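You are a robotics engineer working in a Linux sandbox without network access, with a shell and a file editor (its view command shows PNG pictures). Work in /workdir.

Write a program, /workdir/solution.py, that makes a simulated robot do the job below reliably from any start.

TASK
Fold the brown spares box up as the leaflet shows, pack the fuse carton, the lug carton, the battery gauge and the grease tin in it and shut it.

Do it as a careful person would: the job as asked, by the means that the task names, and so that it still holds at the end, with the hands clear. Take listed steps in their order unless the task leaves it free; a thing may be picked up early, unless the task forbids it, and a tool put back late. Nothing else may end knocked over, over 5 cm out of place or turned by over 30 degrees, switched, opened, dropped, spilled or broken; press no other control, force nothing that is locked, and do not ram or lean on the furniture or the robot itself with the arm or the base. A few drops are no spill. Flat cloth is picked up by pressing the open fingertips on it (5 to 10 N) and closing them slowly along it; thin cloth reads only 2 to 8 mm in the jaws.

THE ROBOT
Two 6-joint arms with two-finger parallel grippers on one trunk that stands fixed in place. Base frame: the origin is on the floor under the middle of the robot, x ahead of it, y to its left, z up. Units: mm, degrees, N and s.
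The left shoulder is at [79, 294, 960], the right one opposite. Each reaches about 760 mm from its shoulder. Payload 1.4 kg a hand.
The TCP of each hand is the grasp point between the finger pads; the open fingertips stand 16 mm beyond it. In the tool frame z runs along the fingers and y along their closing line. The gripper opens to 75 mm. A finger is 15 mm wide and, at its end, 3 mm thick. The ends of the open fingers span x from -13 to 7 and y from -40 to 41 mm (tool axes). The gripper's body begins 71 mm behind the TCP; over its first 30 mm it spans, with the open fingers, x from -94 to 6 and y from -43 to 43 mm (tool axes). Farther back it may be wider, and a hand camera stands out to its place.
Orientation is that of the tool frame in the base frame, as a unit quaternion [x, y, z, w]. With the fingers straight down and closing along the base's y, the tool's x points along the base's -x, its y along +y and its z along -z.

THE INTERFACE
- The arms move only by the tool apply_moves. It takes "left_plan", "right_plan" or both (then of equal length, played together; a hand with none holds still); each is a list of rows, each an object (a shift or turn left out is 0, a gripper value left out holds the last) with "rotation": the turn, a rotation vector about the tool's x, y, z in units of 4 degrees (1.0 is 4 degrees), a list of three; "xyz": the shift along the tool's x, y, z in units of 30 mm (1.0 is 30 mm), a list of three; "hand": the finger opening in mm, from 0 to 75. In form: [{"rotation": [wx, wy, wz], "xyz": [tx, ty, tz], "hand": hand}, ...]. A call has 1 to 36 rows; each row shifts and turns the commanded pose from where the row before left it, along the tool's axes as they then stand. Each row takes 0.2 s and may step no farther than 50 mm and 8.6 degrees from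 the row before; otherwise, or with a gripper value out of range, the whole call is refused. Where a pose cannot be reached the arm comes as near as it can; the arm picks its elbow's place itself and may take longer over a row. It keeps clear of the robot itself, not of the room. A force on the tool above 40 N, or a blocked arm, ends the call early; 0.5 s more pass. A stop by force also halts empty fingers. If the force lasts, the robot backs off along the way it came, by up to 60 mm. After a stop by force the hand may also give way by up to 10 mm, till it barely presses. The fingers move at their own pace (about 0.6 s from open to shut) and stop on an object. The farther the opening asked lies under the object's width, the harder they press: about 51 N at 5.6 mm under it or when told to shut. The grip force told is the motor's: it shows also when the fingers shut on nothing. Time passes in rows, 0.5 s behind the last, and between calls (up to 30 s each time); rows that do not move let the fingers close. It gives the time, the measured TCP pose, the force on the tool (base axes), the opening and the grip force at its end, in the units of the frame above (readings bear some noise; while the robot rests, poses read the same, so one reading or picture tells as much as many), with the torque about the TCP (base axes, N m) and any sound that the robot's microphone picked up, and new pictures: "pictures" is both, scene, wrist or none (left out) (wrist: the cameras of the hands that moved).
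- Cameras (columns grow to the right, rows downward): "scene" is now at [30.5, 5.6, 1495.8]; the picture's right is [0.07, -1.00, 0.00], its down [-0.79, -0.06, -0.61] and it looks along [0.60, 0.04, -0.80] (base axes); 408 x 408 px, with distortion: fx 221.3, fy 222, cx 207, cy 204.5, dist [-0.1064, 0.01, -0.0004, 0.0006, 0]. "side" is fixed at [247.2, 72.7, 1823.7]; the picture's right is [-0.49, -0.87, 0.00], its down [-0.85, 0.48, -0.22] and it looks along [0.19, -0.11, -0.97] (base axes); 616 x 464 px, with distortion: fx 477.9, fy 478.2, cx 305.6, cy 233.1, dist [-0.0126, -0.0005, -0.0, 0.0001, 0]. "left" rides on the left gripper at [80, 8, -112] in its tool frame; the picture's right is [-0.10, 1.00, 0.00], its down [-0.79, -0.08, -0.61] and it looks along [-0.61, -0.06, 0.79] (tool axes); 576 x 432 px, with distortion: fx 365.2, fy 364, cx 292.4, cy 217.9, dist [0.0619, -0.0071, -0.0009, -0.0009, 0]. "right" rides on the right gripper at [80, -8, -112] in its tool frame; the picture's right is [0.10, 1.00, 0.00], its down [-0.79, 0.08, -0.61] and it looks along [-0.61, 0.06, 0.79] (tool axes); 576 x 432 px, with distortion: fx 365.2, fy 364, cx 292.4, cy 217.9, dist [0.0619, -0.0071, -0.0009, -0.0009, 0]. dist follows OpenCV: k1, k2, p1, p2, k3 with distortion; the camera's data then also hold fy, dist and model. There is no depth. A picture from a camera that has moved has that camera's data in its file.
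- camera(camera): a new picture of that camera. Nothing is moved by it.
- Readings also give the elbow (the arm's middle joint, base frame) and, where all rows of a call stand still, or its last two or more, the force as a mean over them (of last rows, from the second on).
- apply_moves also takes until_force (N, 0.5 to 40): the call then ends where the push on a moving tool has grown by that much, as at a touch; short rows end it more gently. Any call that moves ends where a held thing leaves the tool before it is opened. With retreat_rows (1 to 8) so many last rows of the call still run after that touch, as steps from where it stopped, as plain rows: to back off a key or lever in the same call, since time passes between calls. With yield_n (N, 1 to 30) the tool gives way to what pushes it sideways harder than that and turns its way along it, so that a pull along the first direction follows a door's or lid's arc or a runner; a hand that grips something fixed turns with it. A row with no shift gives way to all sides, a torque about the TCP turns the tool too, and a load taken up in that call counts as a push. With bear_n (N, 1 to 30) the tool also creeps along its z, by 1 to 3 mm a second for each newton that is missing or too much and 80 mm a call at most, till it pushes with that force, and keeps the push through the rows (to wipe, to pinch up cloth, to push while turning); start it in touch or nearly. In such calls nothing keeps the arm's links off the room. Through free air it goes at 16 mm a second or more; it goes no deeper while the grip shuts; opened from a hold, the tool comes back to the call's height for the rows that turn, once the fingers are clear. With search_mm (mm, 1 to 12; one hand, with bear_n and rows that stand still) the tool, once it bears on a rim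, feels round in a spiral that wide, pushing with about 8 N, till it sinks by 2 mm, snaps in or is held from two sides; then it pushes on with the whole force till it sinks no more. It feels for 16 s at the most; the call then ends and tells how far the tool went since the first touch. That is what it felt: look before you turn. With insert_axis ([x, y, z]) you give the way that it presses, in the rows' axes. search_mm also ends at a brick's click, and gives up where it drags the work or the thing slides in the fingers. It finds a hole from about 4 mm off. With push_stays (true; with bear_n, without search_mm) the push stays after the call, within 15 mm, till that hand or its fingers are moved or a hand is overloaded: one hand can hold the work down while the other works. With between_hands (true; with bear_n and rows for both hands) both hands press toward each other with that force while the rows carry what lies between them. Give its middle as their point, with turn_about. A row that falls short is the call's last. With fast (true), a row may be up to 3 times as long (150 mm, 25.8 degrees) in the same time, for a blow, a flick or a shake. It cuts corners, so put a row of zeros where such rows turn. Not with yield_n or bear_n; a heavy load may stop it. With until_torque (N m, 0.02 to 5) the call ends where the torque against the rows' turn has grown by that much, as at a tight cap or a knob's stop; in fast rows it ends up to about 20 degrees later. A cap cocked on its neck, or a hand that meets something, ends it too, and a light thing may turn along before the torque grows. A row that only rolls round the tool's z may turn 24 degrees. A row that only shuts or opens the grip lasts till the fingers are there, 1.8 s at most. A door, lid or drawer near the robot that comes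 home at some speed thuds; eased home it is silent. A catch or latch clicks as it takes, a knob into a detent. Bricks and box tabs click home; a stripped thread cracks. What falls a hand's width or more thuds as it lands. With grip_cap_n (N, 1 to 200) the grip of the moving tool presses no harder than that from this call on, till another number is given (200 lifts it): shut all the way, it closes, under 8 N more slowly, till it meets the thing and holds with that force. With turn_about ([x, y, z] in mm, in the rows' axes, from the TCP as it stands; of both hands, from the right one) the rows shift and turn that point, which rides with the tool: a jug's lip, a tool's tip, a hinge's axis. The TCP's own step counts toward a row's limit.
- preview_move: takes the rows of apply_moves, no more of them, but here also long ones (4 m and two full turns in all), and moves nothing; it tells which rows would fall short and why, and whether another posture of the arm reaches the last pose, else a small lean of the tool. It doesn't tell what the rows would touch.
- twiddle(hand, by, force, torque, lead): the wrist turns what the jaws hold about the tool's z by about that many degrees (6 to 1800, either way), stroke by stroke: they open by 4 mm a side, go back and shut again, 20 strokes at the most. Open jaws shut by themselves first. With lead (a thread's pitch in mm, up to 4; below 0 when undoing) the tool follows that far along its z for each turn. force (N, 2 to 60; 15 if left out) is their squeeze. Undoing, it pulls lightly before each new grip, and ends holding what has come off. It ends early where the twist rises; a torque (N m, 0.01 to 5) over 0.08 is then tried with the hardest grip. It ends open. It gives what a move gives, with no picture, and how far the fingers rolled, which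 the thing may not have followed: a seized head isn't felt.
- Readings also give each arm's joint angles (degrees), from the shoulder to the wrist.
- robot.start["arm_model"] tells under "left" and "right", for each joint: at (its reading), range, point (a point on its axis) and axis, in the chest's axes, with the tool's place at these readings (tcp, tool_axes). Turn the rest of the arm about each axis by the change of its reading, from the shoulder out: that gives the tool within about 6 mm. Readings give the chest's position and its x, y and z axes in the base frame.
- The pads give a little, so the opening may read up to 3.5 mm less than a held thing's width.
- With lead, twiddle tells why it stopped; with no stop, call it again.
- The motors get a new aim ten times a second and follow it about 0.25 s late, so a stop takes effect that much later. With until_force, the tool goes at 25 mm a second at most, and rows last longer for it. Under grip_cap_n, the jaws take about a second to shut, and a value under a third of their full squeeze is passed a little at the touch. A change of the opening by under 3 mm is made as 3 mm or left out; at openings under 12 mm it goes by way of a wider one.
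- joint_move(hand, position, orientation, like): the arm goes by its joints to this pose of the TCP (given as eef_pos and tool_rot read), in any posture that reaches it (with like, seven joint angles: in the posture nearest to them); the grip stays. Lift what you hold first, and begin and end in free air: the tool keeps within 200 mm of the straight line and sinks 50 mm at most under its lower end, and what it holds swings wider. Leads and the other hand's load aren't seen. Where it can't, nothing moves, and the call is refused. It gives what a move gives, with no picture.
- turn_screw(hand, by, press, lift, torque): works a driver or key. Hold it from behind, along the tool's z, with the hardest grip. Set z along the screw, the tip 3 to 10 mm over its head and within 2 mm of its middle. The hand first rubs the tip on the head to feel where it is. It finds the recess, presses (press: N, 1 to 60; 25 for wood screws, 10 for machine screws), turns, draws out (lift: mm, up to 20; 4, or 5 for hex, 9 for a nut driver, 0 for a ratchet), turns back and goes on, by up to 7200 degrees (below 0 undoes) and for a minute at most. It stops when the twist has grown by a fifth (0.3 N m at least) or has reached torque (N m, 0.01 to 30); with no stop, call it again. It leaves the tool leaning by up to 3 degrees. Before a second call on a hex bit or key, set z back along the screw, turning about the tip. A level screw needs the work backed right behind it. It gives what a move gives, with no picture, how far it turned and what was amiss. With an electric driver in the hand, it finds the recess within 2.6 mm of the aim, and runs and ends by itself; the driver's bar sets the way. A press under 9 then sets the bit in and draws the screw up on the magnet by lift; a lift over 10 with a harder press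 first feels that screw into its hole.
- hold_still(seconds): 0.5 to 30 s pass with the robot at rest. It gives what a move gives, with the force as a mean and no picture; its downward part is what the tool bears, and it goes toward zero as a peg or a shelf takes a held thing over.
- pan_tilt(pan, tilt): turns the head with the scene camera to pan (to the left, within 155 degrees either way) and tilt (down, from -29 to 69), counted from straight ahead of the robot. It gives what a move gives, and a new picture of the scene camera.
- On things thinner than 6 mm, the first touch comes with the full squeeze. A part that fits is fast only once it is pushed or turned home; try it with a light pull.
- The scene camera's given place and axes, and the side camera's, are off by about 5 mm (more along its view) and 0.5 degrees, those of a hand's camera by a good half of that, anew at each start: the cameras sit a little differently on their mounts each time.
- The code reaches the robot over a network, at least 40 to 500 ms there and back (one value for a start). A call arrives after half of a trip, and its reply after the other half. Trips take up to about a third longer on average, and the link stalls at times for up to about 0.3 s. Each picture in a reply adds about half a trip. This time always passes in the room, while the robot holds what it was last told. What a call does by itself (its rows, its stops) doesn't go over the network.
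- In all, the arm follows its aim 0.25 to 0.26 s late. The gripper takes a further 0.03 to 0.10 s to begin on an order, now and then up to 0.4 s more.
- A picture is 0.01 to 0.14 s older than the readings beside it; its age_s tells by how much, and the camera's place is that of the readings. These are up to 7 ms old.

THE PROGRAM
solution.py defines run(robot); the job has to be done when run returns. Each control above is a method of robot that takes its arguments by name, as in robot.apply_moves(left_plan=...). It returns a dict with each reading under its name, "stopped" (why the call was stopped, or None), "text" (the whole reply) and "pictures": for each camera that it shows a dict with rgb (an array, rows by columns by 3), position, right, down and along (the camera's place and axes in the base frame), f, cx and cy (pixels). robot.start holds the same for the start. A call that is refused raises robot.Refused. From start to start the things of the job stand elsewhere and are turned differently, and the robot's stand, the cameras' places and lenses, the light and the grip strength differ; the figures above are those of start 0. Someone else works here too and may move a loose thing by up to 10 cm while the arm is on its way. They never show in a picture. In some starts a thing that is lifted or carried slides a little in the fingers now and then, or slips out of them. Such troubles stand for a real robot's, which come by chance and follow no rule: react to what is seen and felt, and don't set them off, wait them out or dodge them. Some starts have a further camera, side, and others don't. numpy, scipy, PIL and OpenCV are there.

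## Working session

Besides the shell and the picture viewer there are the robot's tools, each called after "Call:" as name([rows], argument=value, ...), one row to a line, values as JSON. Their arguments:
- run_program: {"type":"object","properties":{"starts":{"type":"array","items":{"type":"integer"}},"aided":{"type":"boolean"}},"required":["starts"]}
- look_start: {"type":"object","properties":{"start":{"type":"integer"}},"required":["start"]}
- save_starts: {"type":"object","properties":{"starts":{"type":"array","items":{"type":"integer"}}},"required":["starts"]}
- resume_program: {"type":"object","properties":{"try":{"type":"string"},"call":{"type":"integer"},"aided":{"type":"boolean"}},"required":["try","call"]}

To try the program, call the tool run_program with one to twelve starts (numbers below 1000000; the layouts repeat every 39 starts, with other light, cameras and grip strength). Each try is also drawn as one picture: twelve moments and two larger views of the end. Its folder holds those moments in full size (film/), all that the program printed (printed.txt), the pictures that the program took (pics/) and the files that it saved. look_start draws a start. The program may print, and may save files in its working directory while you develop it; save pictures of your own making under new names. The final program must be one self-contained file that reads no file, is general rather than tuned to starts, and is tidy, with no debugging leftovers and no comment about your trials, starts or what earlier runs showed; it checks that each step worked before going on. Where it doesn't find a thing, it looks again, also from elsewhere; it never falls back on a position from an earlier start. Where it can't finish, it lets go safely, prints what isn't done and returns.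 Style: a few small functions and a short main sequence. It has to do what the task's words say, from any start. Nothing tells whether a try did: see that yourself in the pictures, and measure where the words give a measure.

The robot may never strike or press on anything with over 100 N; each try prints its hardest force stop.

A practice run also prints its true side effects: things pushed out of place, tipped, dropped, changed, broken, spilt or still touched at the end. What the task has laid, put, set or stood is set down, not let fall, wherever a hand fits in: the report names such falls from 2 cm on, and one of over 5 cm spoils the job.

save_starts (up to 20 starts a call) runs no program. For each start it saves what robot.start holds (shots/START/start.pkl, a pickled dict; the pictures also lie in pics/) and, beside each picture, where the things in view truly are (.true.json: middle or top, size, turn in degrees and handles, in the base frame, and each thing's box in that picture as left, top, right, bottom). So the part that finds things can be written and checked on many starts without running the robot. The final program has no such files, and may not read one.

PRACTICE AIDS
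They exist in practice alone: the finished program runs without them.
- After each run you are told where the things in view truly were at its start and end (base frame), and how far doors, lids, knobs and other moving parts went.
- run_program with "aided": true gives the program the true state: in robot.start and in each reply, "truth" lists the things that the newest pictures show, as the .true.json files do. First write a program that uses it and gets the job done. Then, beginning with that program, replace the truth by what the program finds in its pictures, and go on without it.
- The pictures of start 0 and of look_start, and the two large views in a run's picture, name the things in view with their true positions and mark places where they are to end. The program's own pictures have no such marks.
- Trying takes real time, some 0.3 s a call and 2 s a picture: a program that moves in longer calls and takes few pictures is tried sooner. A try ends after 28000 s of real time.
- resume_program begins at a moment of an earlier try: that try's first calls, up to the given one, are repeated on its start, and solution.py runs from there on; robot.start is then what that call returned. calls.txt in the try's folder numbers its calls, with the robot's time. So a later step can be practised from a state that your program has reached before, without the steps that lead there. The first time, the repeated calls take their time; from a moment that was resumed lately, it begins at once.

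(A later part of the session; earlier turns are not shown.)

```bash
cd /workdir && cat src/d_see.py src/e_find.py src/f_plan.py
```

```text
# ---------------------------------------------------------------- pictures

SEEN_TIP = vec(5.7, 2, 16)


def sample(image, uv):
    """The image at these pixel places; not a number outside it."""
    flat = uv.astype(np.float32).reshape(-1, uv.shape[-2], 2)
    parts = [cv2.remap(image, u[..., 0], u[..., 1], cv2.INTER_LINEAR, borderMode=cv2.BORDER_CONSTANT,
                       borderValue=(np.nan,) * 4) for u in np.array_split(flat, len(flat) // 30000 + 1)]
    return np.concatenate(parts).reshape(uv.shape[:-1] + image.shape[2:])


def shoot(robot, camera):
    return robot.camera(camera=camera)['pictures'][camera]


class View:
    """A picture with its lens and its camera's pose (R, t) in the base frame."""

    def __init__(self, picture, gains=1):
        self.f = vec(picture['f'], picture.get('fy', picture['f']))
        self.c = vec(picture['cx'], picture['cy'])
        self.dist = vec(*picture.get('dist', [0] * 5))
        u, _, v = np.linalg.svd(np.array([picture['right'], picture['down'], picture['along']], float).T)
        self.R, self.t = u @ v, vec(*picture['position'])
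        self.rgb = cv2.GaussianBlur((picture['rgb'] * gains).astype(np.float32), (0, 0), .7)
        self.brown = (self.rgb[..., 0] - self.rgb[..., 2]) / (self.rgb.sum(2) + 30)

    def lens(self, Y):
        z = np.maximum(Y[..., 2], 1)
        x, y = Y[..., 0] / z, Y[..., 1] / z
        r2 = np.minimum(x * x + y * y, 2.5)
        k1, k2, p1, p2, k3 = self.dist
        g = 1 + r2 * (k1 + r2 * (k2 + r2 * k3))
        return np.stack([x * g + 2 * p1 * x * y + p2 * (r2 + 2 * x * x),
                         y * g + p1 * (r2 + 2 * y * y) + 2 * p2 * x * y], -1) * self.f + self.c

    def pixels(self, X):
        return self.lens((X - self.t) @ self.R)

    def rays(self, uv):
        K = np.array([[self.f[0], 0, self.c[0]], [0, self.f[1], self.c[1]], [0, 0, 1]])
        n = cv2.undistortPointsIter(np.array(uv, float).reshape(-1, 1, 2), K, self.dist, None, None, (3, 30, 1e-9))
        return np.c_[n[:, 0], np.ones(len(n))] @ self.R.T

    def on_level(self, uv, z):
        rays = self.rays(uv)
        return self.t + rays * ((z - self.t[2]) / rays[:, 2:])

    def hide(self, balls):
        """Blank out what these balls cover."""
        depth, mask = (balls[:, :3] - self.t) @ self.R[:, 2], np.zeros(self.brown.shape, np.uint8)
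        for (u, v), r, z in zip(self.pixels(balls[:, :3]), balls[:, 3], depth):
            if z > 40:
                cv2.circle(mask, (int(u), int(v)), int((1.2 * r + 10) * self.f[0] / z), 1, -1)
        self.rgb[mask > 0] = self.brown[mask > 0] = np.nan


class HandView(View):
    """A new picture of an arm's own camera, with the fingers masked."""

    def __init__(self, arm):
        super().__init__(shoot(arm.robot, arm.side), arm.gains)
        R = self.R @ arm.camera[0].T
        self.q = joints(ROOTS[arm.side], self.t - R @ arm.camera[1], R)
        self.arm, self.torque, self.slack, self.width = arm, arm.torque, arm.slack, arm.width
        self.place()
        R, t = self.mounted()
        hand = np.zeros(self.brown.shape, np.uint8)
        finger = np.array([(8, -2, 18), (8, 5, 18), (-12, -2, 18), (-12, 5, 18), (8, -2, -70), (8, 30, -70),
                           (-90, -2, -70), (-90, 15, -70)]) + vec(0, self.width / 2, 0)
        for part in (finger, finger * vec(1, -1, 1), np.array(list(itertools.product((8, -94), (-70, 70), (-66, -90))))):
            cv2.fillConvexPoly(hand, cv2.convexHull(self.lens((part - t) @ R).astype(np.int32)), 1)
        self.brown[cv2.dilate(hand, np.ones((9, 9), np.uint8)) > 0] = np.nan

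    def mounted(self):
        return turned(self.arm.mount[3:]) @ self.arm.camera[0], self.arm.camera[1] + self.arm.mount[:3]

    def modelled(self):
        p, R = chain(self.arm.root, self.q + self.arm.joint_error(self.q, self.torque, self.slack))[:2]
        Q, t = self.mounted()
        return R @ Q, p + R @ t

    def place(self):
        self.R, self.t = self.modelled()

    def tip_pixels(self):
        R, t = self.mounted()
        tip = SEEN_TIP + vec(0, self.width / 2, 0)
        return self.lens((np.array([tip, tip * vec(1, -1, 1)]) - t) @ R)


def rough_match(view, box, span=30, turn=8, step=3):
    """Shift and turn a view over the table until the flat blank's outline fits; gives the score."""
    xs, ys = np.arange(-220, 220, 1.5), np.arange(-260, 390, 1.5)
    grid = box.t + np.stack([*np.meshgrid(xs, ys), np.full((len(ys), len(xs)), 2.)], -1) @ box.R.T
    top = sample(view.brown, view.pixels(grid))
    top[(grid - view.t) @ view.R[:, 2] < 20] = np.nan
    top = cv2.GaussianBlur(np.nan_to_num(np.clip(top / .06, -1, 1)).astype(np.float32), (0, 0), 1)
    P, out, eye = EDGE_AT[EDGE_PANEL > 0][::2, :2], EDGE_OUT[EDGE_PANEL > 0][::2, :2], (view.t - box.t) @ box.R
    d = np.arange(-span, span + .1, step)
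    shifts, tried = np.stack(np.meshgrid(d, d), -1).reshape(-1, 1, 2), []
    for a in np.arange(-turn, turn + .1, 1.5):
        Q = turned(a * EZ)[:2, :2]
        inner, outer = (sample(top, ((P + k * out - eye[:2]) @ Q.T + eye[:2] + shifts - (xs[0], ys[0])) / 1.5)
                        for k in (-3, 3))
        score = np.nansum(np.minimum(inner, -outer).clip(-.5, 1) - .5 * (-inner).clip(0, 1), 1)
        score -= .03 * np.hypot(*shifts[:, 0].T) + .1 * abs(a)
        tried.append((score.max(), a, *shifts[score.argmax(), 0]))
    score, a, dx, dy = max(tried)
    view.R, view.t = turned(-a * EZ) @ view.R, view.t - turned(-a * EZ) @ box.way(dx, dy)
    return score


def outline_matches(view, box, reach):
    """Which points of the card's cut edges show, on which face, at which pixels, and the normals there."""
    P, out, normal = box.edges()
    eye = view.t - P
    face = -HALF * np.sign((eye * normal).sum(1) * (eye * out).sum(1))[:, None]
    P = P + normal * face
    uv = view.pixels(P)
    n = unit((view.pixels(P + .5 * np.cross(out, normal)) - uv)[:, ::-1] * (1, -1))
    n *= np.sign(((view.pixels(P + .5 * out) - uv) * n).sum(1))[:, None]
    s = np.arange(-reach - 3, reach + 3.1)
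    line = sample(view.brown, uv[:, None] + s[None, :, None] * n[:, None])
    inner, outer, s = (line[:, :-6] + line[:, 1:-5]) / 2, (line[:, 6:] + line[:, 5:-1]) / 2, s[3:-3]
    drop = np.nan_to_num(np.where((inner > .04) & (outer < .02), line[:, 2:-4] - line[:, 4:-2], 0))
    k, i = (drop * (1 - .3 * (s / reach) ** 2)).argmax(1), np.arange(len(P))
    good = (drop[i, k] > .04) & (k > 0) & (k < len(s) - 1) & (-eye @ view.R[:, 2] > 30)
    k = k.clip(1, len(s) - 2)
    a, b, c = drop[i, k - 1], drop[i, k], drop[i, k + 1]
    off = s[k] + np.clip((a - c) / (2 * (a - 2 * b + c) - 1e-9), -1, 1)
    return good, face[good], (uv + off[:, None] * n)[good], n[good]


def fine_match(view, box, loose=(15, 5), reaches=(14, 10, 6, 4, 3, 3)):
    """Move a view until the card's outline fits; gives the number of fitting points and the fit's information."""
    R0, t0, prior = view.R, view.t, np.diag(np.repeat(vec(*loose), 3) ** -2)
    for reach in reaches:
        good, face, seen, n = outline_matches(view, box, reach)
        P, _, normal = box.edges()
        P = P[good] + normal[good] * face

        def misfit(x):
            return ((view.lens((P - view.t - x[:3]) @ (turned(x[3:]) @ view.R)) - seen) * n).sum(1)
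        for _ in range(3):
            r = misfit(np.zeros(6))
            J = np.array([(misfit(e / 100) - r) * 100 for e in np.eye(6)]).T
            w = .25 / (1 + (4 * r / reach) ** 2)
            H = J.T @ (J * w[:, None]) + prior
            x = -np.linalg.solve(H, J.T @ (w * r) + prior @ np.r_[view.t - t0, turn_of(view.R @ R0.T)])
            view.R, view.t = turned(x[3:]) @ view.R, view.t + x[:3]
    return (abs(r) < 1.2).sum(), H


def fingertips(views):
    """Where the two open fingers end in a hand's pictures, or None."""
    image, found = np.percentile([v.rgb.max(2) for v in views], 70, axis=0).astype(np.float32), []
    for u, v in views[0].tip_pixels().astype(int) - 30:
        patch = cv2.resize(image[v:v + 60, u:u + 60], None, fx=4, fy=4, interpolation=cv2.INTER_CUBIC)
        dark = patch < (np.percentile(patch, 2) + np.median(patch[:40])) / 2
        _, labels = cv2.connectedComponents(dark.astype(np.uint8))
        low = labels[-1][labels[-1] > 0]
        ys, xs = np.nonzero(labels == np.bincount(low).argmax()) if len(low) else ([0], [0])
        end = xs[ys < min(ys) + 12] if min(ys) > 4 else [0]
        if not 8 < np.ptp(end) < 44:
            return None
        found.append((u + (end.mean() + .5) / 4 - .5, v + ys.min() / 4 - .5))
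    return np.array(found)


def fit_box(views, box, loose=(5, 5, 2), creases=(), reaches=(14, 10, 6, 4, 3, 3)):
    """The box that best fits the views, starting from a guess; creases lists (name, spread) left free."""
    spread = np.r_[loose, [s for _, s in creases], np.tile(np.repeat((1.2, .3), 3), len(views))]
    count, poses = 3 + len(creases), [(v.R, v.t) for v in views]

    def state(x):
        x = x * spread
        for v, (R, t), d in zip(views, poses, x[count:].reshape(-1, 6)):
            pivot = t + 150 * R[:, 2]
            v.R, v.t = turned(d[3:]) @ R, pivot + turned(d[3:]) @ (t - pivot) + d[:3]
        angles = {name: box.angles.get(name, 0) + d for (name, _), d in zip(creases, x[3:])}
        return Box(box.x + x[0], box.y + x[1], box.yaw + x[2], {**box.angles, **angles})

    def misfit(x):
        P, _, normal = state(x).edges()
        return np.concatenate([((v.pixels(P[good] + normal[good] * face) - seen) * n).sum(1)
                               for v, (good, face, seen, n) in zip(views, matches)])
    x = np.zeros(len(spread))
    for reach in reaches:
        guess = state(x)
        matches = [outline_matches(v, guess, reach) for v in views]
        r = misfit(x)
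        J = np.array([(misfit(x + e / 100) - r) * 100 for e in np.eye(len(x))]).T
        for _ in range(3):
            w = .25 / (1 + (4 * r / reach) ** 2)
            H = J.T @ (J * w[:, None]) + np.eye(len(x))
            x = x - np.linalg.solve(H, J.T @ (w * r) + x)
            r = misfit(x)
    found = state(x)
    found.support, found.doubt = (abs(r) < 1.2).sum(), (np.sqrt(np.diag(np.linalg.inv(H))) * spread)[:count]
    return found
# ---------------------------------------------------------------- finding things in the head camera's picture

CELL = 4
GRID = np.stack(np.meshgrid(np.arange(0, 1100, CELL), np.arange(-800, 800, CELL), [TABLE], indexing='ij'), -1)[:, :, 0]


def white_balance(picture):
    """The gains that give the table its usual blue in a camera's picture."""
    view = View(picture)
    seen = sample(view.rgb, view.pixels(GRID[90:160, 70:330])).reshape(-1, 3) + 1
    tint = seen[:, 0] / seen[:, 2]
    return vec(72, 90, 111) / np.median(seen[tint <= np.nanpercentile(tint, 50)], axis=0)


class Table:
    """The table's near edge and the leaflet that stands on it."""

    def __init__(self, view):
        blue = np.nan_to_num(sample(view.brown, view.pixels(GRID[:, 75:-75])) / -.08).clip(0, 1).mean(1)
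        self.edge = GRID[2 + np.argmax(blue[4:150] - blue[:146]), 0, 0] + 10
        pale, along, found = np.log(view.rgb.min(2) + 5), np.arange(-400, 600, 10), []
        xs = self.edge + np.arange(270, 560, CELL)
        for angle in np.arange(-21, 21.1, 1.5):
            R = turned(angle * EZ)
            line = xs[:, None, None] * EX + along[:, None] * R[:, 1] + TABLE * EZ
            (p0, b0), (p1, b1), (_, b2) = ([sample(image, view.pixels(line + d * R[:, 0])) for image in (pale, view.brown)]
                                           for d in (-8, 10, 25))
            foot = np.nan_to_num(least((p1 - p0) / .7, 1.5 - abs(b1) / .07, 1.5 - abs(b2) / .07), nan=.2).clip(0, 1)
            score = cv2.blur(foot, (41, 1))
            i, j = np.unravel_index(score.argmax(), score.shape)
            found.append((score[i, j], angle, *line[i, j]))
        self.score, angle, *foot = max(found)
        self.foot, self.R = np.array(foot), turned(angle * EZ)

    def leaflet_gap(self, balls):
        behind, along, up = np.moveaxis((balls[..., :3] - self.foot) @ self.R, -1, 0)
        return (-least(behind - .35 * up, 225 - abs(along), 290 - up) - balls[..., 3]).min(-1)

    def before_leaflet(self, points):
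        """Which points of the table's top no part of the leaflet covers in the picture."""
        behind, along, _ = np.moveaxis((points - self.foot) @ self.R, -1, 0)
        return (points[..., 0] > self.edge) & (points[..., 0] < self.edge + 660) & (
            (behind < 0) | (abs(along) > 225 + .45 * behind))


def locate(view, table, guess, turns):
    """The box's rough place: where its outline, turned by one of these angles, best covers the brown."""
    brown = np.nan_to_num(sample(view.brown, view.pixels(GRID)) / .06 - .5).clip(-1, 1)
    brown = np.where(table.before_leaflet(GRID), brown, np.minimum(brown, 0)).astype(np.float32)
    brown, half, found = np.pad(brown, 90), 90, []
    for turn in turns:
        box, shape = guess.moved(guess.x, guess.y, guess.yaw + turn), np.zeros((2 * half + 1,) * 2, np.uint8)
        for name in PANELS:
            ray = box.outline(name) - view.t
            seen = view.t + ray * (TABLE - view.t[2]) / ray[:, 2:] - box.t
            cv2.fillConvexPoly(shape, (seen[:, 1::-1] / CELL + half).round().astype(np.int32), 1)
        pattern = 2 * shape.astype(np.float32) - cv2.dilate(shape, np.ones((9, 9), np.uint8))
        score = cv2.matchTemplate(brown, pattern, cv2.TM_CCORR) / abs(pattern).sum()
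        i, j = np.unravel_index(score.argmax(), score.shape)
        found.append((score[i, j], *GRID[i, j, :2], box.yaw))
    score, *place = max(found)
    return guess.moved(*place), score
# ---------------------------------------------------------------- planning: which arm, which way, and where the box has to lie

PRESS_TILTS, PRESS_TURNS = map(np.array, zip(*(
    (tilt, frame(turned(az * EZ) @ vec(sind(tilt), 0, -cosd(tilt)), turned(roll * EZ) @ EX))
    for tilt in (0, 15, 30, 45) for az in range(0, 360, 45 if tilt else 360) for roll in range(0, 360, 45))))
ENOUGH, AMPLE = 5, 18


class Task:
    """One thing to do to the box. Its ways are (cost, way); path gives a way's key steps."""
    touches, after, hold = (), (), 0

    def ready(self, box):
        return all(task.done(box) for task in self.after)

    def swept(self, box):
        """The box as it comes nearest to the hand that holds it down."""
        return box

    def footing(self, way):
        """Points of the box frame that have to lie on the table."""
        return [(0, 0)]


def arm_room(world, arm, steps, hand=HAND_OUTLINE):
    """How far an arm keeps from its joints' limits, its trunk, the table, the leaflet and the items at each step."""
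    balls = arm.balls(steps, hand)
    low = np.where(balls[..., 3] > 14, balls[..., 2] - balls[..., 3] - (balls[..., 3] > 25) * 15, np.inf).min(-1)
    return least(2 * joint_margin(arm.aims(steps)) + 2, trunk_gap(balls) - 18, 3 * (low - TABLE) + 3,
                 world.table.leaflet_gap(balls) - 10, 2 * gap(balls, world.item_balls()) + 10, 30)


def placed(places, points, free=False):
    """Box frame points, or free vectors, for each of many places (x, y, yaw) of the box."""
    moved = np.einsum('pij,...j->p...i', turned(places[:, 2:] * EZ), points)
    return moved if free else moved + (places * (1, 1, 0)).reshape((-1,) + (1,) * (points.ndim - 1) + (3,))


def unplaced(places, balls):
    """Each place's set of balls in the frame of the box that lies there."""
    return with_radii((balls[..., :3] - (places * (1, 1, 0))[:, None]) @ turned(places[:, 2:] * EZ), balls[..., 3])


def way_rooms(world, task, places):
    """The room that each place, arm and way leaves for a task, and what the ways cost."""
    box, ready = world.box.moved(0, 0, 0), task.ready(world.box)
    steps = stack([stack(task.path(box, way)) for _, way in task.ways])
    fixed = 3 * box.gap(hand_balls(*steps.parts[:3]), task.touches).min(-1) + 12 if ready else 30
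    footing = placed(places, np.array([[(x, y, 0) for x, y in task.footing(way)] for _, way in task.ways]))
    fixed = np.minimum(fixed, footing[..., 0].min(-1) - world.table.edge)
    steps = Step(placed(places, steps.p), placed(places, steps.R.swapaxes(-1, -2), True).swapaxes(-1, -2),
                 np.broadcast_to(steps.opening, (len(places),) + steps.opening.shape),
                 placed(places, steps.force, True), placed(places, steps.moment, True))
    rooms = np.full((len(places), 2, len(task.ways)), -99.)
    for i, arm in enumerate(world.arms):
        near = np.nonzero((fixed > 0) & (joint_margin(arm.angles(steps)).min(-1) > -3))
        if len(near[0]):
            wrist = arm.balls(steps[near], HAND_OUTLINE)[:, :, len(HAND_OUTLINE):].reshape(len(near[0]), -1, 4)
            rooms[:, i][near] = least(fixed[near], arm_room(world, arm, steps[near]).min(-1),
                                      2 * box.gap(unplaced(places[near[0]], wrist), box.flat()))
    return rooms, np.array([cost for cost, _ in task.ways])


def presses(world, arm, box, spots, force):
    """Steps with which a shut hand can press on these spots, their room and their cost."""
    tips = np.array([box.at(x, y, 3) for x, y in spots])
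    spot, turn = np.indices((len(spots), len(PRESS_TURNS))).reshape(2, -1)
    R, force = PRESS_TURNS[turn], np.tile(-force * EZ, (len(spot), 1))
    steps = Step(tips[spot] - R @ TIP, R, 0. * spot, force, cross(R @ TIP, force) / 1000)
    near = (joint_margin(arm.angles(steps)) > 0) & (tips[spot, 0] > world.table.edge + 12)
    steps, cost = steps[near], (.15 * PRESS_TILTS[turn] + .5 * spot)[near]
    return steps, least(arm_room(world, arm, steps), arm_room(world, arm, steps.but(60 * EZ)),
                        2 * box.gap(arm.balls(steps)[:, ::2], box.flat())), cost


def apart(arm, steps, other, other_steps):
    """The room between two arms, as they stand and as they are aimed."""
    return np.minimum(gap(arm.balls(steps), other.balls(other_steps)) - 12,
                      gap(arm.aimed_balls(steps), other.aimed_balls(other_steps)) - 20)


def best_hold(world, box, task, arm, way):
    """The best step for the other hand to hold the box down with, and its room."""
    holder, path = world.other(arm), stack(task.path(box, way))
    steps, room, cost = presses(world, holder, task.swept(box), task.holds(way), task.hold)
    room = np.minimum(room, gap(holder.balls(steps, HAND_OUTLINE), arm.balls(path, HAND_OUTLINE)) - 25)
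    best = np.argsort(cost - room)[:25]
    if not len(best):
        return None, -99
    room = np.minimum(room[best], apart(holder, steps[best], arm, path))
    k = np.argmax(room - cost[best] * (room > ENOUGH))
    return steps[best[k]], room[k]


def best_plan(world, box, task, need):
    """(arm, way, hold) to do a task with where this box lies, or None."""
    rooms, costs = way_rooms(world, task, vec(*box.place)[None])
    order = np.argsort((costs - rooms[0]).ravel())
    for i, k in [ik for ik in zip(*np.unravel_index(order, rooms[0].shape)) if rooms[0][ik] >= need][:4]:
        arm, way = world.arms[i], task.ways[k][1]
        hold, room = best_hold(world, box, task, arm, way) if task.hold else (None, need)
        if room >= need:
            return arm, way, hold


def lying_room(world, places):
    """For places of the box: the room to the leaflet, to the table's edge and the trunk, and to each loose item."""
    box = world.box.moved(0, 0, 0)
    corners = placed(places, box.corners())
    weight = placed(places, np.average([box.outline(n).mean(0) for n in PANELS], 0, [AREAS[n] for n in PANELS]))
    firm = least(weight[:, 0] - 45, places[:, 0] - 55) - world.table.edge
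    clear = np.minimum(norm(corners[..., :2]).min(-1) - 130, trunk_gap(with_radii(corners, 20)))
    return (world.table.leaflet_gap(with_radii(corners, 25)), np.minimum(firm, clear),
            box.gap(unplaced(places, world.item_balls())[:, :, None]))


def slide_paths(world, places, count):
    """The box's way to each place, drawn back from the leaflet where need be."""
    start = vec(*world.box.place)
    paths = start + (places - start)[:, None] * np.linspace(0, 1, count)[:, None]
    back = np.minimum(lying_room(world, paths.reshape(-1, 3))[0], 0).reshape(-1, count)
    paths[:, 1:, 0] += 1.05 * back[:, 1:]
    return paths


def best_place(world, tasks):
    """A place for the box that suits most of these tasks, and the items that lie in the way there."""
    box, edge = world.box, world.table.edge
    places = np.array(list(itertools.product(np.arange(max(edge + 62, 260), min(edge + 340, 620), 20),
                                             np.arange(-200, 251, 50),
                                             box.yaw + (np.arange(-180, 181, 15) if box.handles() else ZERO[:1]))))
    places = places[np.minimum(*lying_room(world, places)[:2]) > 5]
    _, firm, items = lying_room(world, slide_paths(world, places, 7)[:, 1:].reshape(-1, 3))
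    firm, blocked = firm.reshape(len(places), 6).min(1) > -10, (items.reshape(len(places), 6, -1) < 0).any(1)
    places, blocked = places[firm], blocked[firm]
    rooms = np.array([way_rooms(world, task, places)[0].max((1, 2), initial=-99) for task in tasks])
    ready = np.array([task.ready(box) for task in tasks])
    if box.handles():
        grips = np.max([way_rooms(world, Handle(name), places)[0] for name in box.handles()], axis=(0, 2, 3))
        rooms = np.minimum(rooms, grips)
    score = np.where(ready, 1, .4) @ np.interp(rooms, (ENOUGH, AMPLE, 30), (0, 1, 1.1)) - 1.5 * blocked.sum(1)
    score -= abs(places[:, 2] - box.yaw) / 150 + norm(places[:, :2] - (box.x, box.y)) / 600
    for need in (AMPLE, ENOUGH + 4):
        for k in [k for k in np.argsort(-score) if (rooms[ready, k] >= need).any()][:12]:
            if any(best_plan(world, box.moved(*places[k]), task, need * .7)
                   for task, room in zip(tasks, rooms[:, k]) if room >= need and task.ready(box)):
                return places[k], [name for name, b in zip(world.items, blocked[k]) if b]
    raise Trouble('there is no place on the table where the arms can do the next fold')
```

```bash
cd /workdir && cat src/g_move.py src/h_cal.py src/i_fold.py
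```

```text
# ---------------------------------------------------------------- moving the arms and the box

def route(world, arm, goal):
    """Steps through free air to a goal."""
    other, start, end = world.other(arm), arm.angles(arm.step), arm.angles(goal)
    others = np.vstack([other.balls(other.step), other.aimed_balls(other.step)])
    count = int(abs((end - start) * vec(1, 1, 1, .5, .5, .4)).max() / 4) + 3
    s, rng, best = np.linspace(0, 1, count)[:, None], np.random.default_rng(0), (-99, None)
    for tries, spread in ((1, 0), (30, .6), (40, 1.2), (60, 2.2)):
        bends = spread * rng.normal(size=(2, tries, 1, 6)) * vec(8, 8, 8, 12, 12, 25)
        q = start + s * (end - start) + sind(180 * s) * (bends[0] + spread * vec(0, -8, -4, 10, 0, 0))
        q += sind(360 * s) * bends[1] / 2
        openings = np.tile(arm.step.opening + s[:, 0] * (goal.opening - arm.step.opening), (tries, 1))
        steps = Step(*chain(arm.root, q)[:2], openings, 0 * q[..., :3], 0 * q[..., :3])
        balls = arm.balls(steps)
        room = least(arm_room(world, arm, steps, HAND), gap(balls, others) - 20, world.box.gap(balls) - 5,
                     (balls[..., 2] - balls[..., 3]).min(-1) - TABLE - 20)
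        spare = room.min(1) - min(12, room[0, 0] - 2, room[0, -1] - 2)
        if spare.max() > best[0]:
            best = spare.max(), steps[spare.argmax()]
        if best[0] >= 0:
            break
    if best[0] < -10:
        raise Trouble('there is no free way for the %s arm' % arm.side)
    return [best[1][i] for i in range(1, count)]


def travel(world, arm, goal):
    arm.go(*route(world, arm, goal), pace=32)


def park(world, *arms):
    """Bring arms out of the way, and the robot's aim for them back in step with ours."""
    for arm in arms:
        if norm(arm.step.p - arm.home.p) > 10:
            travel(world, arm, arm.home)
        if abs(arm.q - arm.wish).max() > 2:
            arm.read(arm.robot.joint_move(hand=arm.side, position=arm.sent[0].tolist(),
                                          orientation=Rotation.from_matrix(arm.sent[1]).as_quat().tolist()))


def press_down(world, arm, step):
    """Bring a shut hand down on the card."""
    travel(world, arm, step.but(60 * EZ))
    arm.go(step.but(6 * EZ), pace=15)
    arm.go(step.but(), step, pace=4)


def lift_off(arm):
    arm.go(arm.step.but(), arm.step.but(60 * EZ), pace=10)
# ---------------------------------------------------------------- calibration on the flat blank

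def viewpoints(world, arm, count, tries=5000):
    """Varied poses from which the hand's camera sees much of the blank's outline."""
    rng, box, P = np.random.default_rng(0), world.box, world.box.edges()[0][::2]
    R = turned(turned(rng.uniform(0, 360, (tries, 1)) * EZ)[..., 0] * rng.uniform(0, 42, (tries, 1))) @ DOWN
    R = R @ turned(rng.uniform(0, 360, (tries, 1)) * EZ)
    p = box.t + rng.uniform((-170, -210, 80), (170, 330, 160), (tries, 3)) @ box.R.T
    steps = Step(p, R, np.full(tries, 75.), 0 * p, 0 * p)
    steps = steps[arm_room(world, arm, steps) > 22]
    Y = (P - (steps.p + steps.R @ arm.camera[1])[:, None]) @ steps.R @ arm.camera[0]
    seen = (abs(Y[..., 0]) < .72 * Y[..., 2]) & (abs(Y[..., 1] + .3 * Y[..., 2]) < .25 * Y[..., 2]) & (Y[..., 2] < 380)
    balls, other = arm.balls(steps, HAND_OUTLINE), world.other(arm)
    free = ((balls[..., 2] - balls[..., 3]).min(-1) > TABLE + 55) & (gap(balls, other.balls(other.step)) > 70)
    found = [k for k in np.nonzero(free & (seen.sum(1) > 35))[0] if np.linalg.eigvalsh(np.cov(P[seen[k], :2].T))[0] > 400]
    if len(found) < count:
        raise Trouble('the blank is out of reach')
    steps, merit = steps[found], seen[found].sum(1) / 5
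    q = arm.angles(steps) * vec(2, 2, 2, 1, 1, .6)
    far, chosen = norm(q[:, None] - q), [merit.argmax()]
    while len(chosen) < count:
        chosen.append(np.argmax(far[chosen].min(0) + merit))
    order = [chosen.pop(0)]
    while chosen:
        order.append(chosen.pop(np.argmin(far[order[-1], chosen])))
    return [steps[k] for k in order]


def sighting(view, box, rough):
    """A view's true pose, found from the flat blank, with its weight matrix; None if too little fits."""
    view.place()
    if rough:
        rough_match(view, box)
    count, H = fine_match(view, box)
    spread = np.linalg.inv(H) + np.diag(np.repeat((.6, .15), 3) ** 2)
    return (view, view.R, view.t, np.linalg.cholesky(np.linalg.inv(spread)).T) if count > 50 else None


def adjust(arm, sightings, tips=None):
    """Fit an arm's joint offsets, give, camera mount and root to the sightings; gives the median misfit."""
    spread = np.r_[.7, 1, 1, 3, 3, 3, 0, .03, .05, .1, .1, 0, 3, 3, 3, .4, .4, .4, 12, 8, 5]

    def misfit(x):
        arm.offset, flex, arm.mount, shift = np.split(x * spread, (6, 12, 18))
        arm.flex, arm.root, r = FLEX + flex, ROOTS[arm.side] + shift, [x]
        for view, R, t, W in sightings:
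            Q, p = view.modelled()
            r.append(W @ np.r_[p - t, turn_of(Q @ R.T)])
        if tips is not None:
            r.append((sightings[0][0].tip_pixels() - tips).ravel() / 1.2)
        return np.concatenate(r)
    x = least_squares(misfit, np.zeros(len(spread)), loss='soft_l1', f_scale=2, max_nfev=15).x
    return np.median(abs(misfit(x)[len(x):])) if sightings else np.inf


def calibrate(world, arm):
    """Learn where an arm truly is from its camera's views of the flat blank."""
    box, views, sightings, lags = world.box, [], [], []
    for step in viewpoints(world, arm, 12):
        travel(world, arm, step)
        views.append(HandView(arm))
        lags.append(arm.q - arm.wish + arm.droop)
        arm.droop = np.mean(lags, axis=0)
        sightings += filter(None, [sighting(views[-1], box, rough=True)])
        adjust(arm, sightings)
        arm.step = Step(*chain(arm.root, arm.aim + arm.joint_error(arm.aim, 0, 0))[:2], 75)
    park(world, arm)
    for rough in (True, False):
        sightings = list(filter(None, (sighting(view, box, rough) for view in views)))
        misfit = adjust(arm, sightings, fingertips(views) if sightings else None)
    return sightings, misfit
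# ---------------------------------------------------------------- the folds

def crease_line(box, name, along):
    """A point of a panel's crease, the crease's axis, and the way out from it over the flat blank."""
    parent, hinge, axis, _, _ = PANELS[name]
    return box.at(*(hinge + along * axis), parent), box.way(*axis, parent), box.way(*cross(EZ, axis), parent)


def astride(out, outer, tilt, roll):
    """Fingers down and closing along out, with this finger outermost; tilted along the crease and rolled about it."""
    return turned(roll * cross(out, EZ)) @ turned(-tilt * out) @ frame(-EZ, outer * cross(EZ, out))


class Pinch(Task):
    """Start a flat panel's fold: one fingertip presses beside the crease, the other's pad rolls the edge up."""

    def __init__(self, name, width, goal, after=(), roll=45, inset=8, shift=24):
        self.name, self.width, self.goal, self.after, self.roll, self.inset = name, width, goal, after, roll, inset
        self.ways = [(.1 * abs(along), (along, outer)) for along in (0, shift, -shift) for outer in (1, -1)]
        self.touches = [n for n in PANELS if name in lineage(n)] + lineage(name)

    def __str__(self):
        return 'lifting the ' + title(self.name)

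    def done(self, box):
        return box.angles[self.name] >= self.goal

    def step(self, box, way, roll, opening, inset, lift=0, inner=0, outer=0, moment=0):
        along, finger = way
        point, axis, out = crease_line(box, self.name, along)
        tip = point - inset * out + (HALF + lift) * EZ
        step = with_tip(tip, astride(out, finger, 0, roll), opening, -finger)
        return step.pushing(-inner * EZ, tip, moment * axis).pushing(-outer * EZ, step.tip(finger))

    def hover(self, box, way):
        return self.step(box, way, -3, 75, 14, 60)

    def path(self, box, way):
        return [self.hover(box, way), self.step(box, way, -4, self.width + 12, self.inset, 0, 15, 3),
                self.step(box, way, self.roll, self.width, 0, 0, 16, 0, .25)]

    def footing(self, way):
        point, _, out = crease_line(Box(0, 0, 0), self.name, way[0])
        return [(point + d * out)[:2] for d in (-20, self.width + 10)]

    def do(self, world, arm, way, _):
        travel(world, arm, self.hover(world.box, way))
        for _ in range(5):
            if self.done(world.look(arm, self.name)):
                return
            self.pinch(arm, world.box, way)
        world.look(arm, self.name)

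    def pinch(self, arm, box, way):
        point, axis, out = crease_line(box, self.name, way[0])
        span = self.width * cosd(box.angles[self.name]) - HALF
        opening, d = span + self.inset + 5, self.inset
        level = -np.degrees(np.arcsin(3 / opening))

        def at(*args):
            return self.step(box, way, *args)

        def inset():
            return np.clip((point - arm.pose().tip(-way[1])) @ out, -5, 20)
        arm.go(at(level, opening, d, 30), at(level, opening, d, 8), pace=15)
        d += self.inset - inset()
        arm.go(at(level, opening, d, 5), at(level, opening, d), at(level, opening, d, 0, 8, 7), pace=4)
        level += turn_of(arm.pose().R @ arm.step.R.T) @ axis
        d, lift = inset(), (arm.pose().tip(-way[1]) - arm.step.tip(-way[1]))[2]
        arm.go(at(level, opening, d, lift, 15, 3), pace=4)
        arm.grip = 13
        arm.go(*[at(level, span + d, d, lift, 15, 3)] * 3, pace=3)
        d = inset()
        arm.go(at(level + 2, arm.width, d, lift, 16, 0, .12), at(self.roll, arm.width, d, lift, 16, 0, .25), pace=30)
        d = inset()
        arm.go(at(self.roll / 2, arm.width, d, lift, 8), pace=25)
        arm.grip = 0
        arm.go(at(self.roll / 2, opening + 4, d, lift, 2), at(10, opening + 4, d, 20), pace=8)
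        arm.go(self.hover(box, way), pace=20)


class Twist(Task):
    """Take a panel by its faces and fold it far past square, since the card springs back."""

    def __init__(self, name, goal=0, after=()):
        self.name, self.goal, self.after = name, goal, after
        self.touches = [n for n in PANELS if name in lineage(n)]

    def __str__(self):
        return 'folding the ' + title(self.name)

    def done(self, box):
        return box.angles[self.name] >= self.goal

    def step(self, box, way, angle, opening, back=0):
        tip, lean, finger = way
        box, z = box.bent({self.name: angle}), turned(lean * EZ) @ cross(PANELS[self.name][2], EZ)
        R = frame(box.way(*z, self.name), finger * box.way(*cross(EZ, z), self.name))
        return with_tip(box.at(*tip, HALF, self.name) - back * R[:, 2], R, opening)


class Handle(Twist):
    """A raised panel that hinges on one lying on the table; pushing down on the crease keeps that one there."""

    def __init__(self, name, goal=0, after=()):
        super().__init__(name, goal, after)
        _, hinge, axis, outline, _ = PANELS[name]
        self.out = cross(EZ, axis)
        depth = max(19, ((outline - hinge) @ self.out).max() - 27)
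        self.ways = [(.1 * abs(lean) + .05 * abs(along), ((hinge + along * axis + depth * self.out)[:2], lean, finger))
                     for along in (0, 30, -30) for lean in (0, 15, -15, 30, -30, 45, -45) for finger in (1, -1)]

    def loaded(self, box, way, angle, moment=0, down=8):
        point, axis, _ = crease_line(box, self.name, 0)
        step = self.step(box, way, angle, 3)
        return step.pushing(-down * EZ, point + axis * ((step.tip() - point) @ axis), moment * axis)

    def path(self, box, way):
        return [self.step(box, way, 82, 55, 45), self.step(box, way, 82, 55), self.loaded(box, way, 87, 0, 3)]

    def footing(self, way):
        return [way[0] - 20 * self.out[:2]]

    def take(self, world, arm, way):
        travel(world, arm, self.step(world.box, way, 82, 55, 45))
        box = world.look(arm, self.name)
        arm.go(*Handle.path(self, box, way)[:2])
        arm.grip = 200
        arm.go(self.loaded(box, way, 87, 0, 3), pace=6)
        arm.wait()
        return box

    def leave(self, world, arm, way, box):
        arm.grip, world.box = 0, box
        arm.go(self.step(box, way, 89, 55))
        arm.go(self.step(box, way, 85, 55, 45))
        world.look(arm, self.name)


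class Wall(Handle):
    def __init__(self, name, goal, after, turns):
        super().__init__(name, goal, after)
        self.turns = turns

    def path(self, box, way):
        return super().path(box, way)[::2] + [self.loaded(box, way, *turn) for turn in (self.turns[0], self.turns[-1])]

    def footing(self, way):
        return [way[0] - d * self.out[:2] for d in (10, 140)]

    def do(self, world, arm, way, _):
        box = self.take(world, arm, way)
        arm.go(*(self.loaded(box, way, *turn) for turn in self.turns), pace=8)
        world.robot.hold_still(seconds=20)
        arm.go(self.loaded(box, way, 120, 0, 5), self.loaded(box, way, 90, 0, 3))
        self.leave(world, arm, way, box)


def best_handle(world, path):
    """The handle, arm and way that take the box farthest along a path, and the part of the path."""
    found = [(0, 0)]
    for handle in map(Handle, world.box.handles()):
        rooms, costs = way_rooms(world, handle, path)
        rooms = np.minimum.accumulate(rooms)
        count = (rooms >= ENOUGH).sum(0)
        score = count + (np.where(rooms >= ENOUGH, rooms, 30).min(0) - costs) / 40
        i, k = np.unravel_index(score.argmax(), score.shape)
        found.append((score[i, k], count[i, k], handle, world.arms[i], handle.ways[k][1]))
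    _, count, *grip = max(found, key=lambda option: option[0])
    return (*grip, path[:count]) if count > 2 else None


def best_tow(world, shift):
    """The arm and its step to pull the box along with one fingertip."""
    found = []
    for arm in world.arms:
        steps, room, cost = presses(world, arm, world.box, [(x, 45) for x in (0, 30, -30)], 7)
        room = least(room, *(arm_room(world, arm, steps.but(shift + up * EZ)) for up in (0, 60)))
        found += [(room[k] - cost[k], arm, steps[k]) for k in np.argsort(cost - room)[:1] if room[k] > ENOUGH]
    if not found:
        raise Trouble('the hands find no grip to slide the box with')
    return max(found, key=lambda option: option[0])[1:]


def tow(world, place):
    shift = (place - world.box.place) * (1, 1, 0)
    arm, step = best_tow(world, shift)
    press_down(world, arm, step)
    arm.go(*(step.but(part * shift).pushing(step.force + 3.3 * unit(shift)) for part in (.1, 1)), pace=8)
    lift_off(arm)
    world.box = world.box.moved(*place[:2], world.box.yaw)
    park(world, arm)


def slide(world, place):
    """Slide the box toward a place, by a raised panel if there is one; it may get only part of the way."""
    grip = best_handle(world, slide_paths(world, place[None], 31)[0])
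    if not grip:
        return tow(world, place)
    handle, arm, way, path = grip
    box = handle.take(world, arm, way)
    boxes = [box.moved(*p) for p in path + np.linspace(vec(*box.place) - path[0], 0, len(path))]
    arm.go(*(handle.loaded(b, way, 89, 0, 1).pushing(.8 * unit(b.t - a.t)) for a, b in zip(boxes, boxes[1:])), pace=18)
    handle.leave(world, arm, way, boxes[-1])
    park(world, arm)


class Ear(Twist):
    """An ear of a standing side, taken from above while the other hand holds the box down."""
    hold = 12

    def __init__(self, name, goal, after):
        super().__init__(name, goal, after)
        self.s, self.f = name[1], PANELS[name][2][0]
        self.ways = [(.1 * abs(lean - 10) + 4 * (finger < 0),
                      (vec(138 - 16 * cosd(lean), 112 - 16 * sind(lean)) * (self.s, self.f),
                       self.s * self.f * (lean - 90), self.s * self.f * finger))
                     for finger, leans in ((1, (-15, 0, 15, 30, 45)), (-1, (15, 25, 35, 45))) for lean in leans]

    def path(self, box, way):
        if not self.ready(box):
            box = box.bent({('side', self.s): 88, self.name: -30})
        rest = box.angles[self.name]
        return [self.step(box, way, *at) for at in ((rest, 30, 40), (rest, 30), (.7 * rest + 46, 3),
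                                                    (.3 * rest + 107, 3), (153, 3), (85, 20, 40))]

    def holds(self, way):
        return [(x, y) for y in (-self.f * 45, 110, 170, -100, 240) for x in (-60 * self.s, 0, 60 * self.s)]

    def do(self, world, arm, way, hold):
        press_down(world, world.other(arm), hold)
        travel(world, arm, self.path(world.box, way)[0])
        box = world.look(arm, self.name)
        rest, (point, axis, _) = box.angles[self.name], crease_line(box, self.name, 0)
        lever = (point - hold.tip()) * (1, 1, 0)

        def turning(angle, moment):
            force = 1000 * moment * axis[2] * cross(lever, EZ) / (lever @ lever)
            return self.step(box, way, angle, 3).pushing(force, point, moment * axis)
        arm.go(*self.path(box, way)[:2])
        arm.grip = 200
        arm.go(turning(rest, 0))
        arm.wait()
        arm.go(*(turning(angle, .08) for angle in np.linspace(rest, 153, 14)[1:]), turning(153, .25), pace=10)
        world.robot.hold_still(seconds=10)
        arm.go(*(turning(angle, 0) for angle in (136, 119, 102, 85)))
        arm.grip = 0
        arm.go(self.step(box, way, 85, 20))
        arm.go(self.step(box, way, 85, 20, 40))
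        world.look(arm, self.name)
        lift_off(world.other(arm))
```

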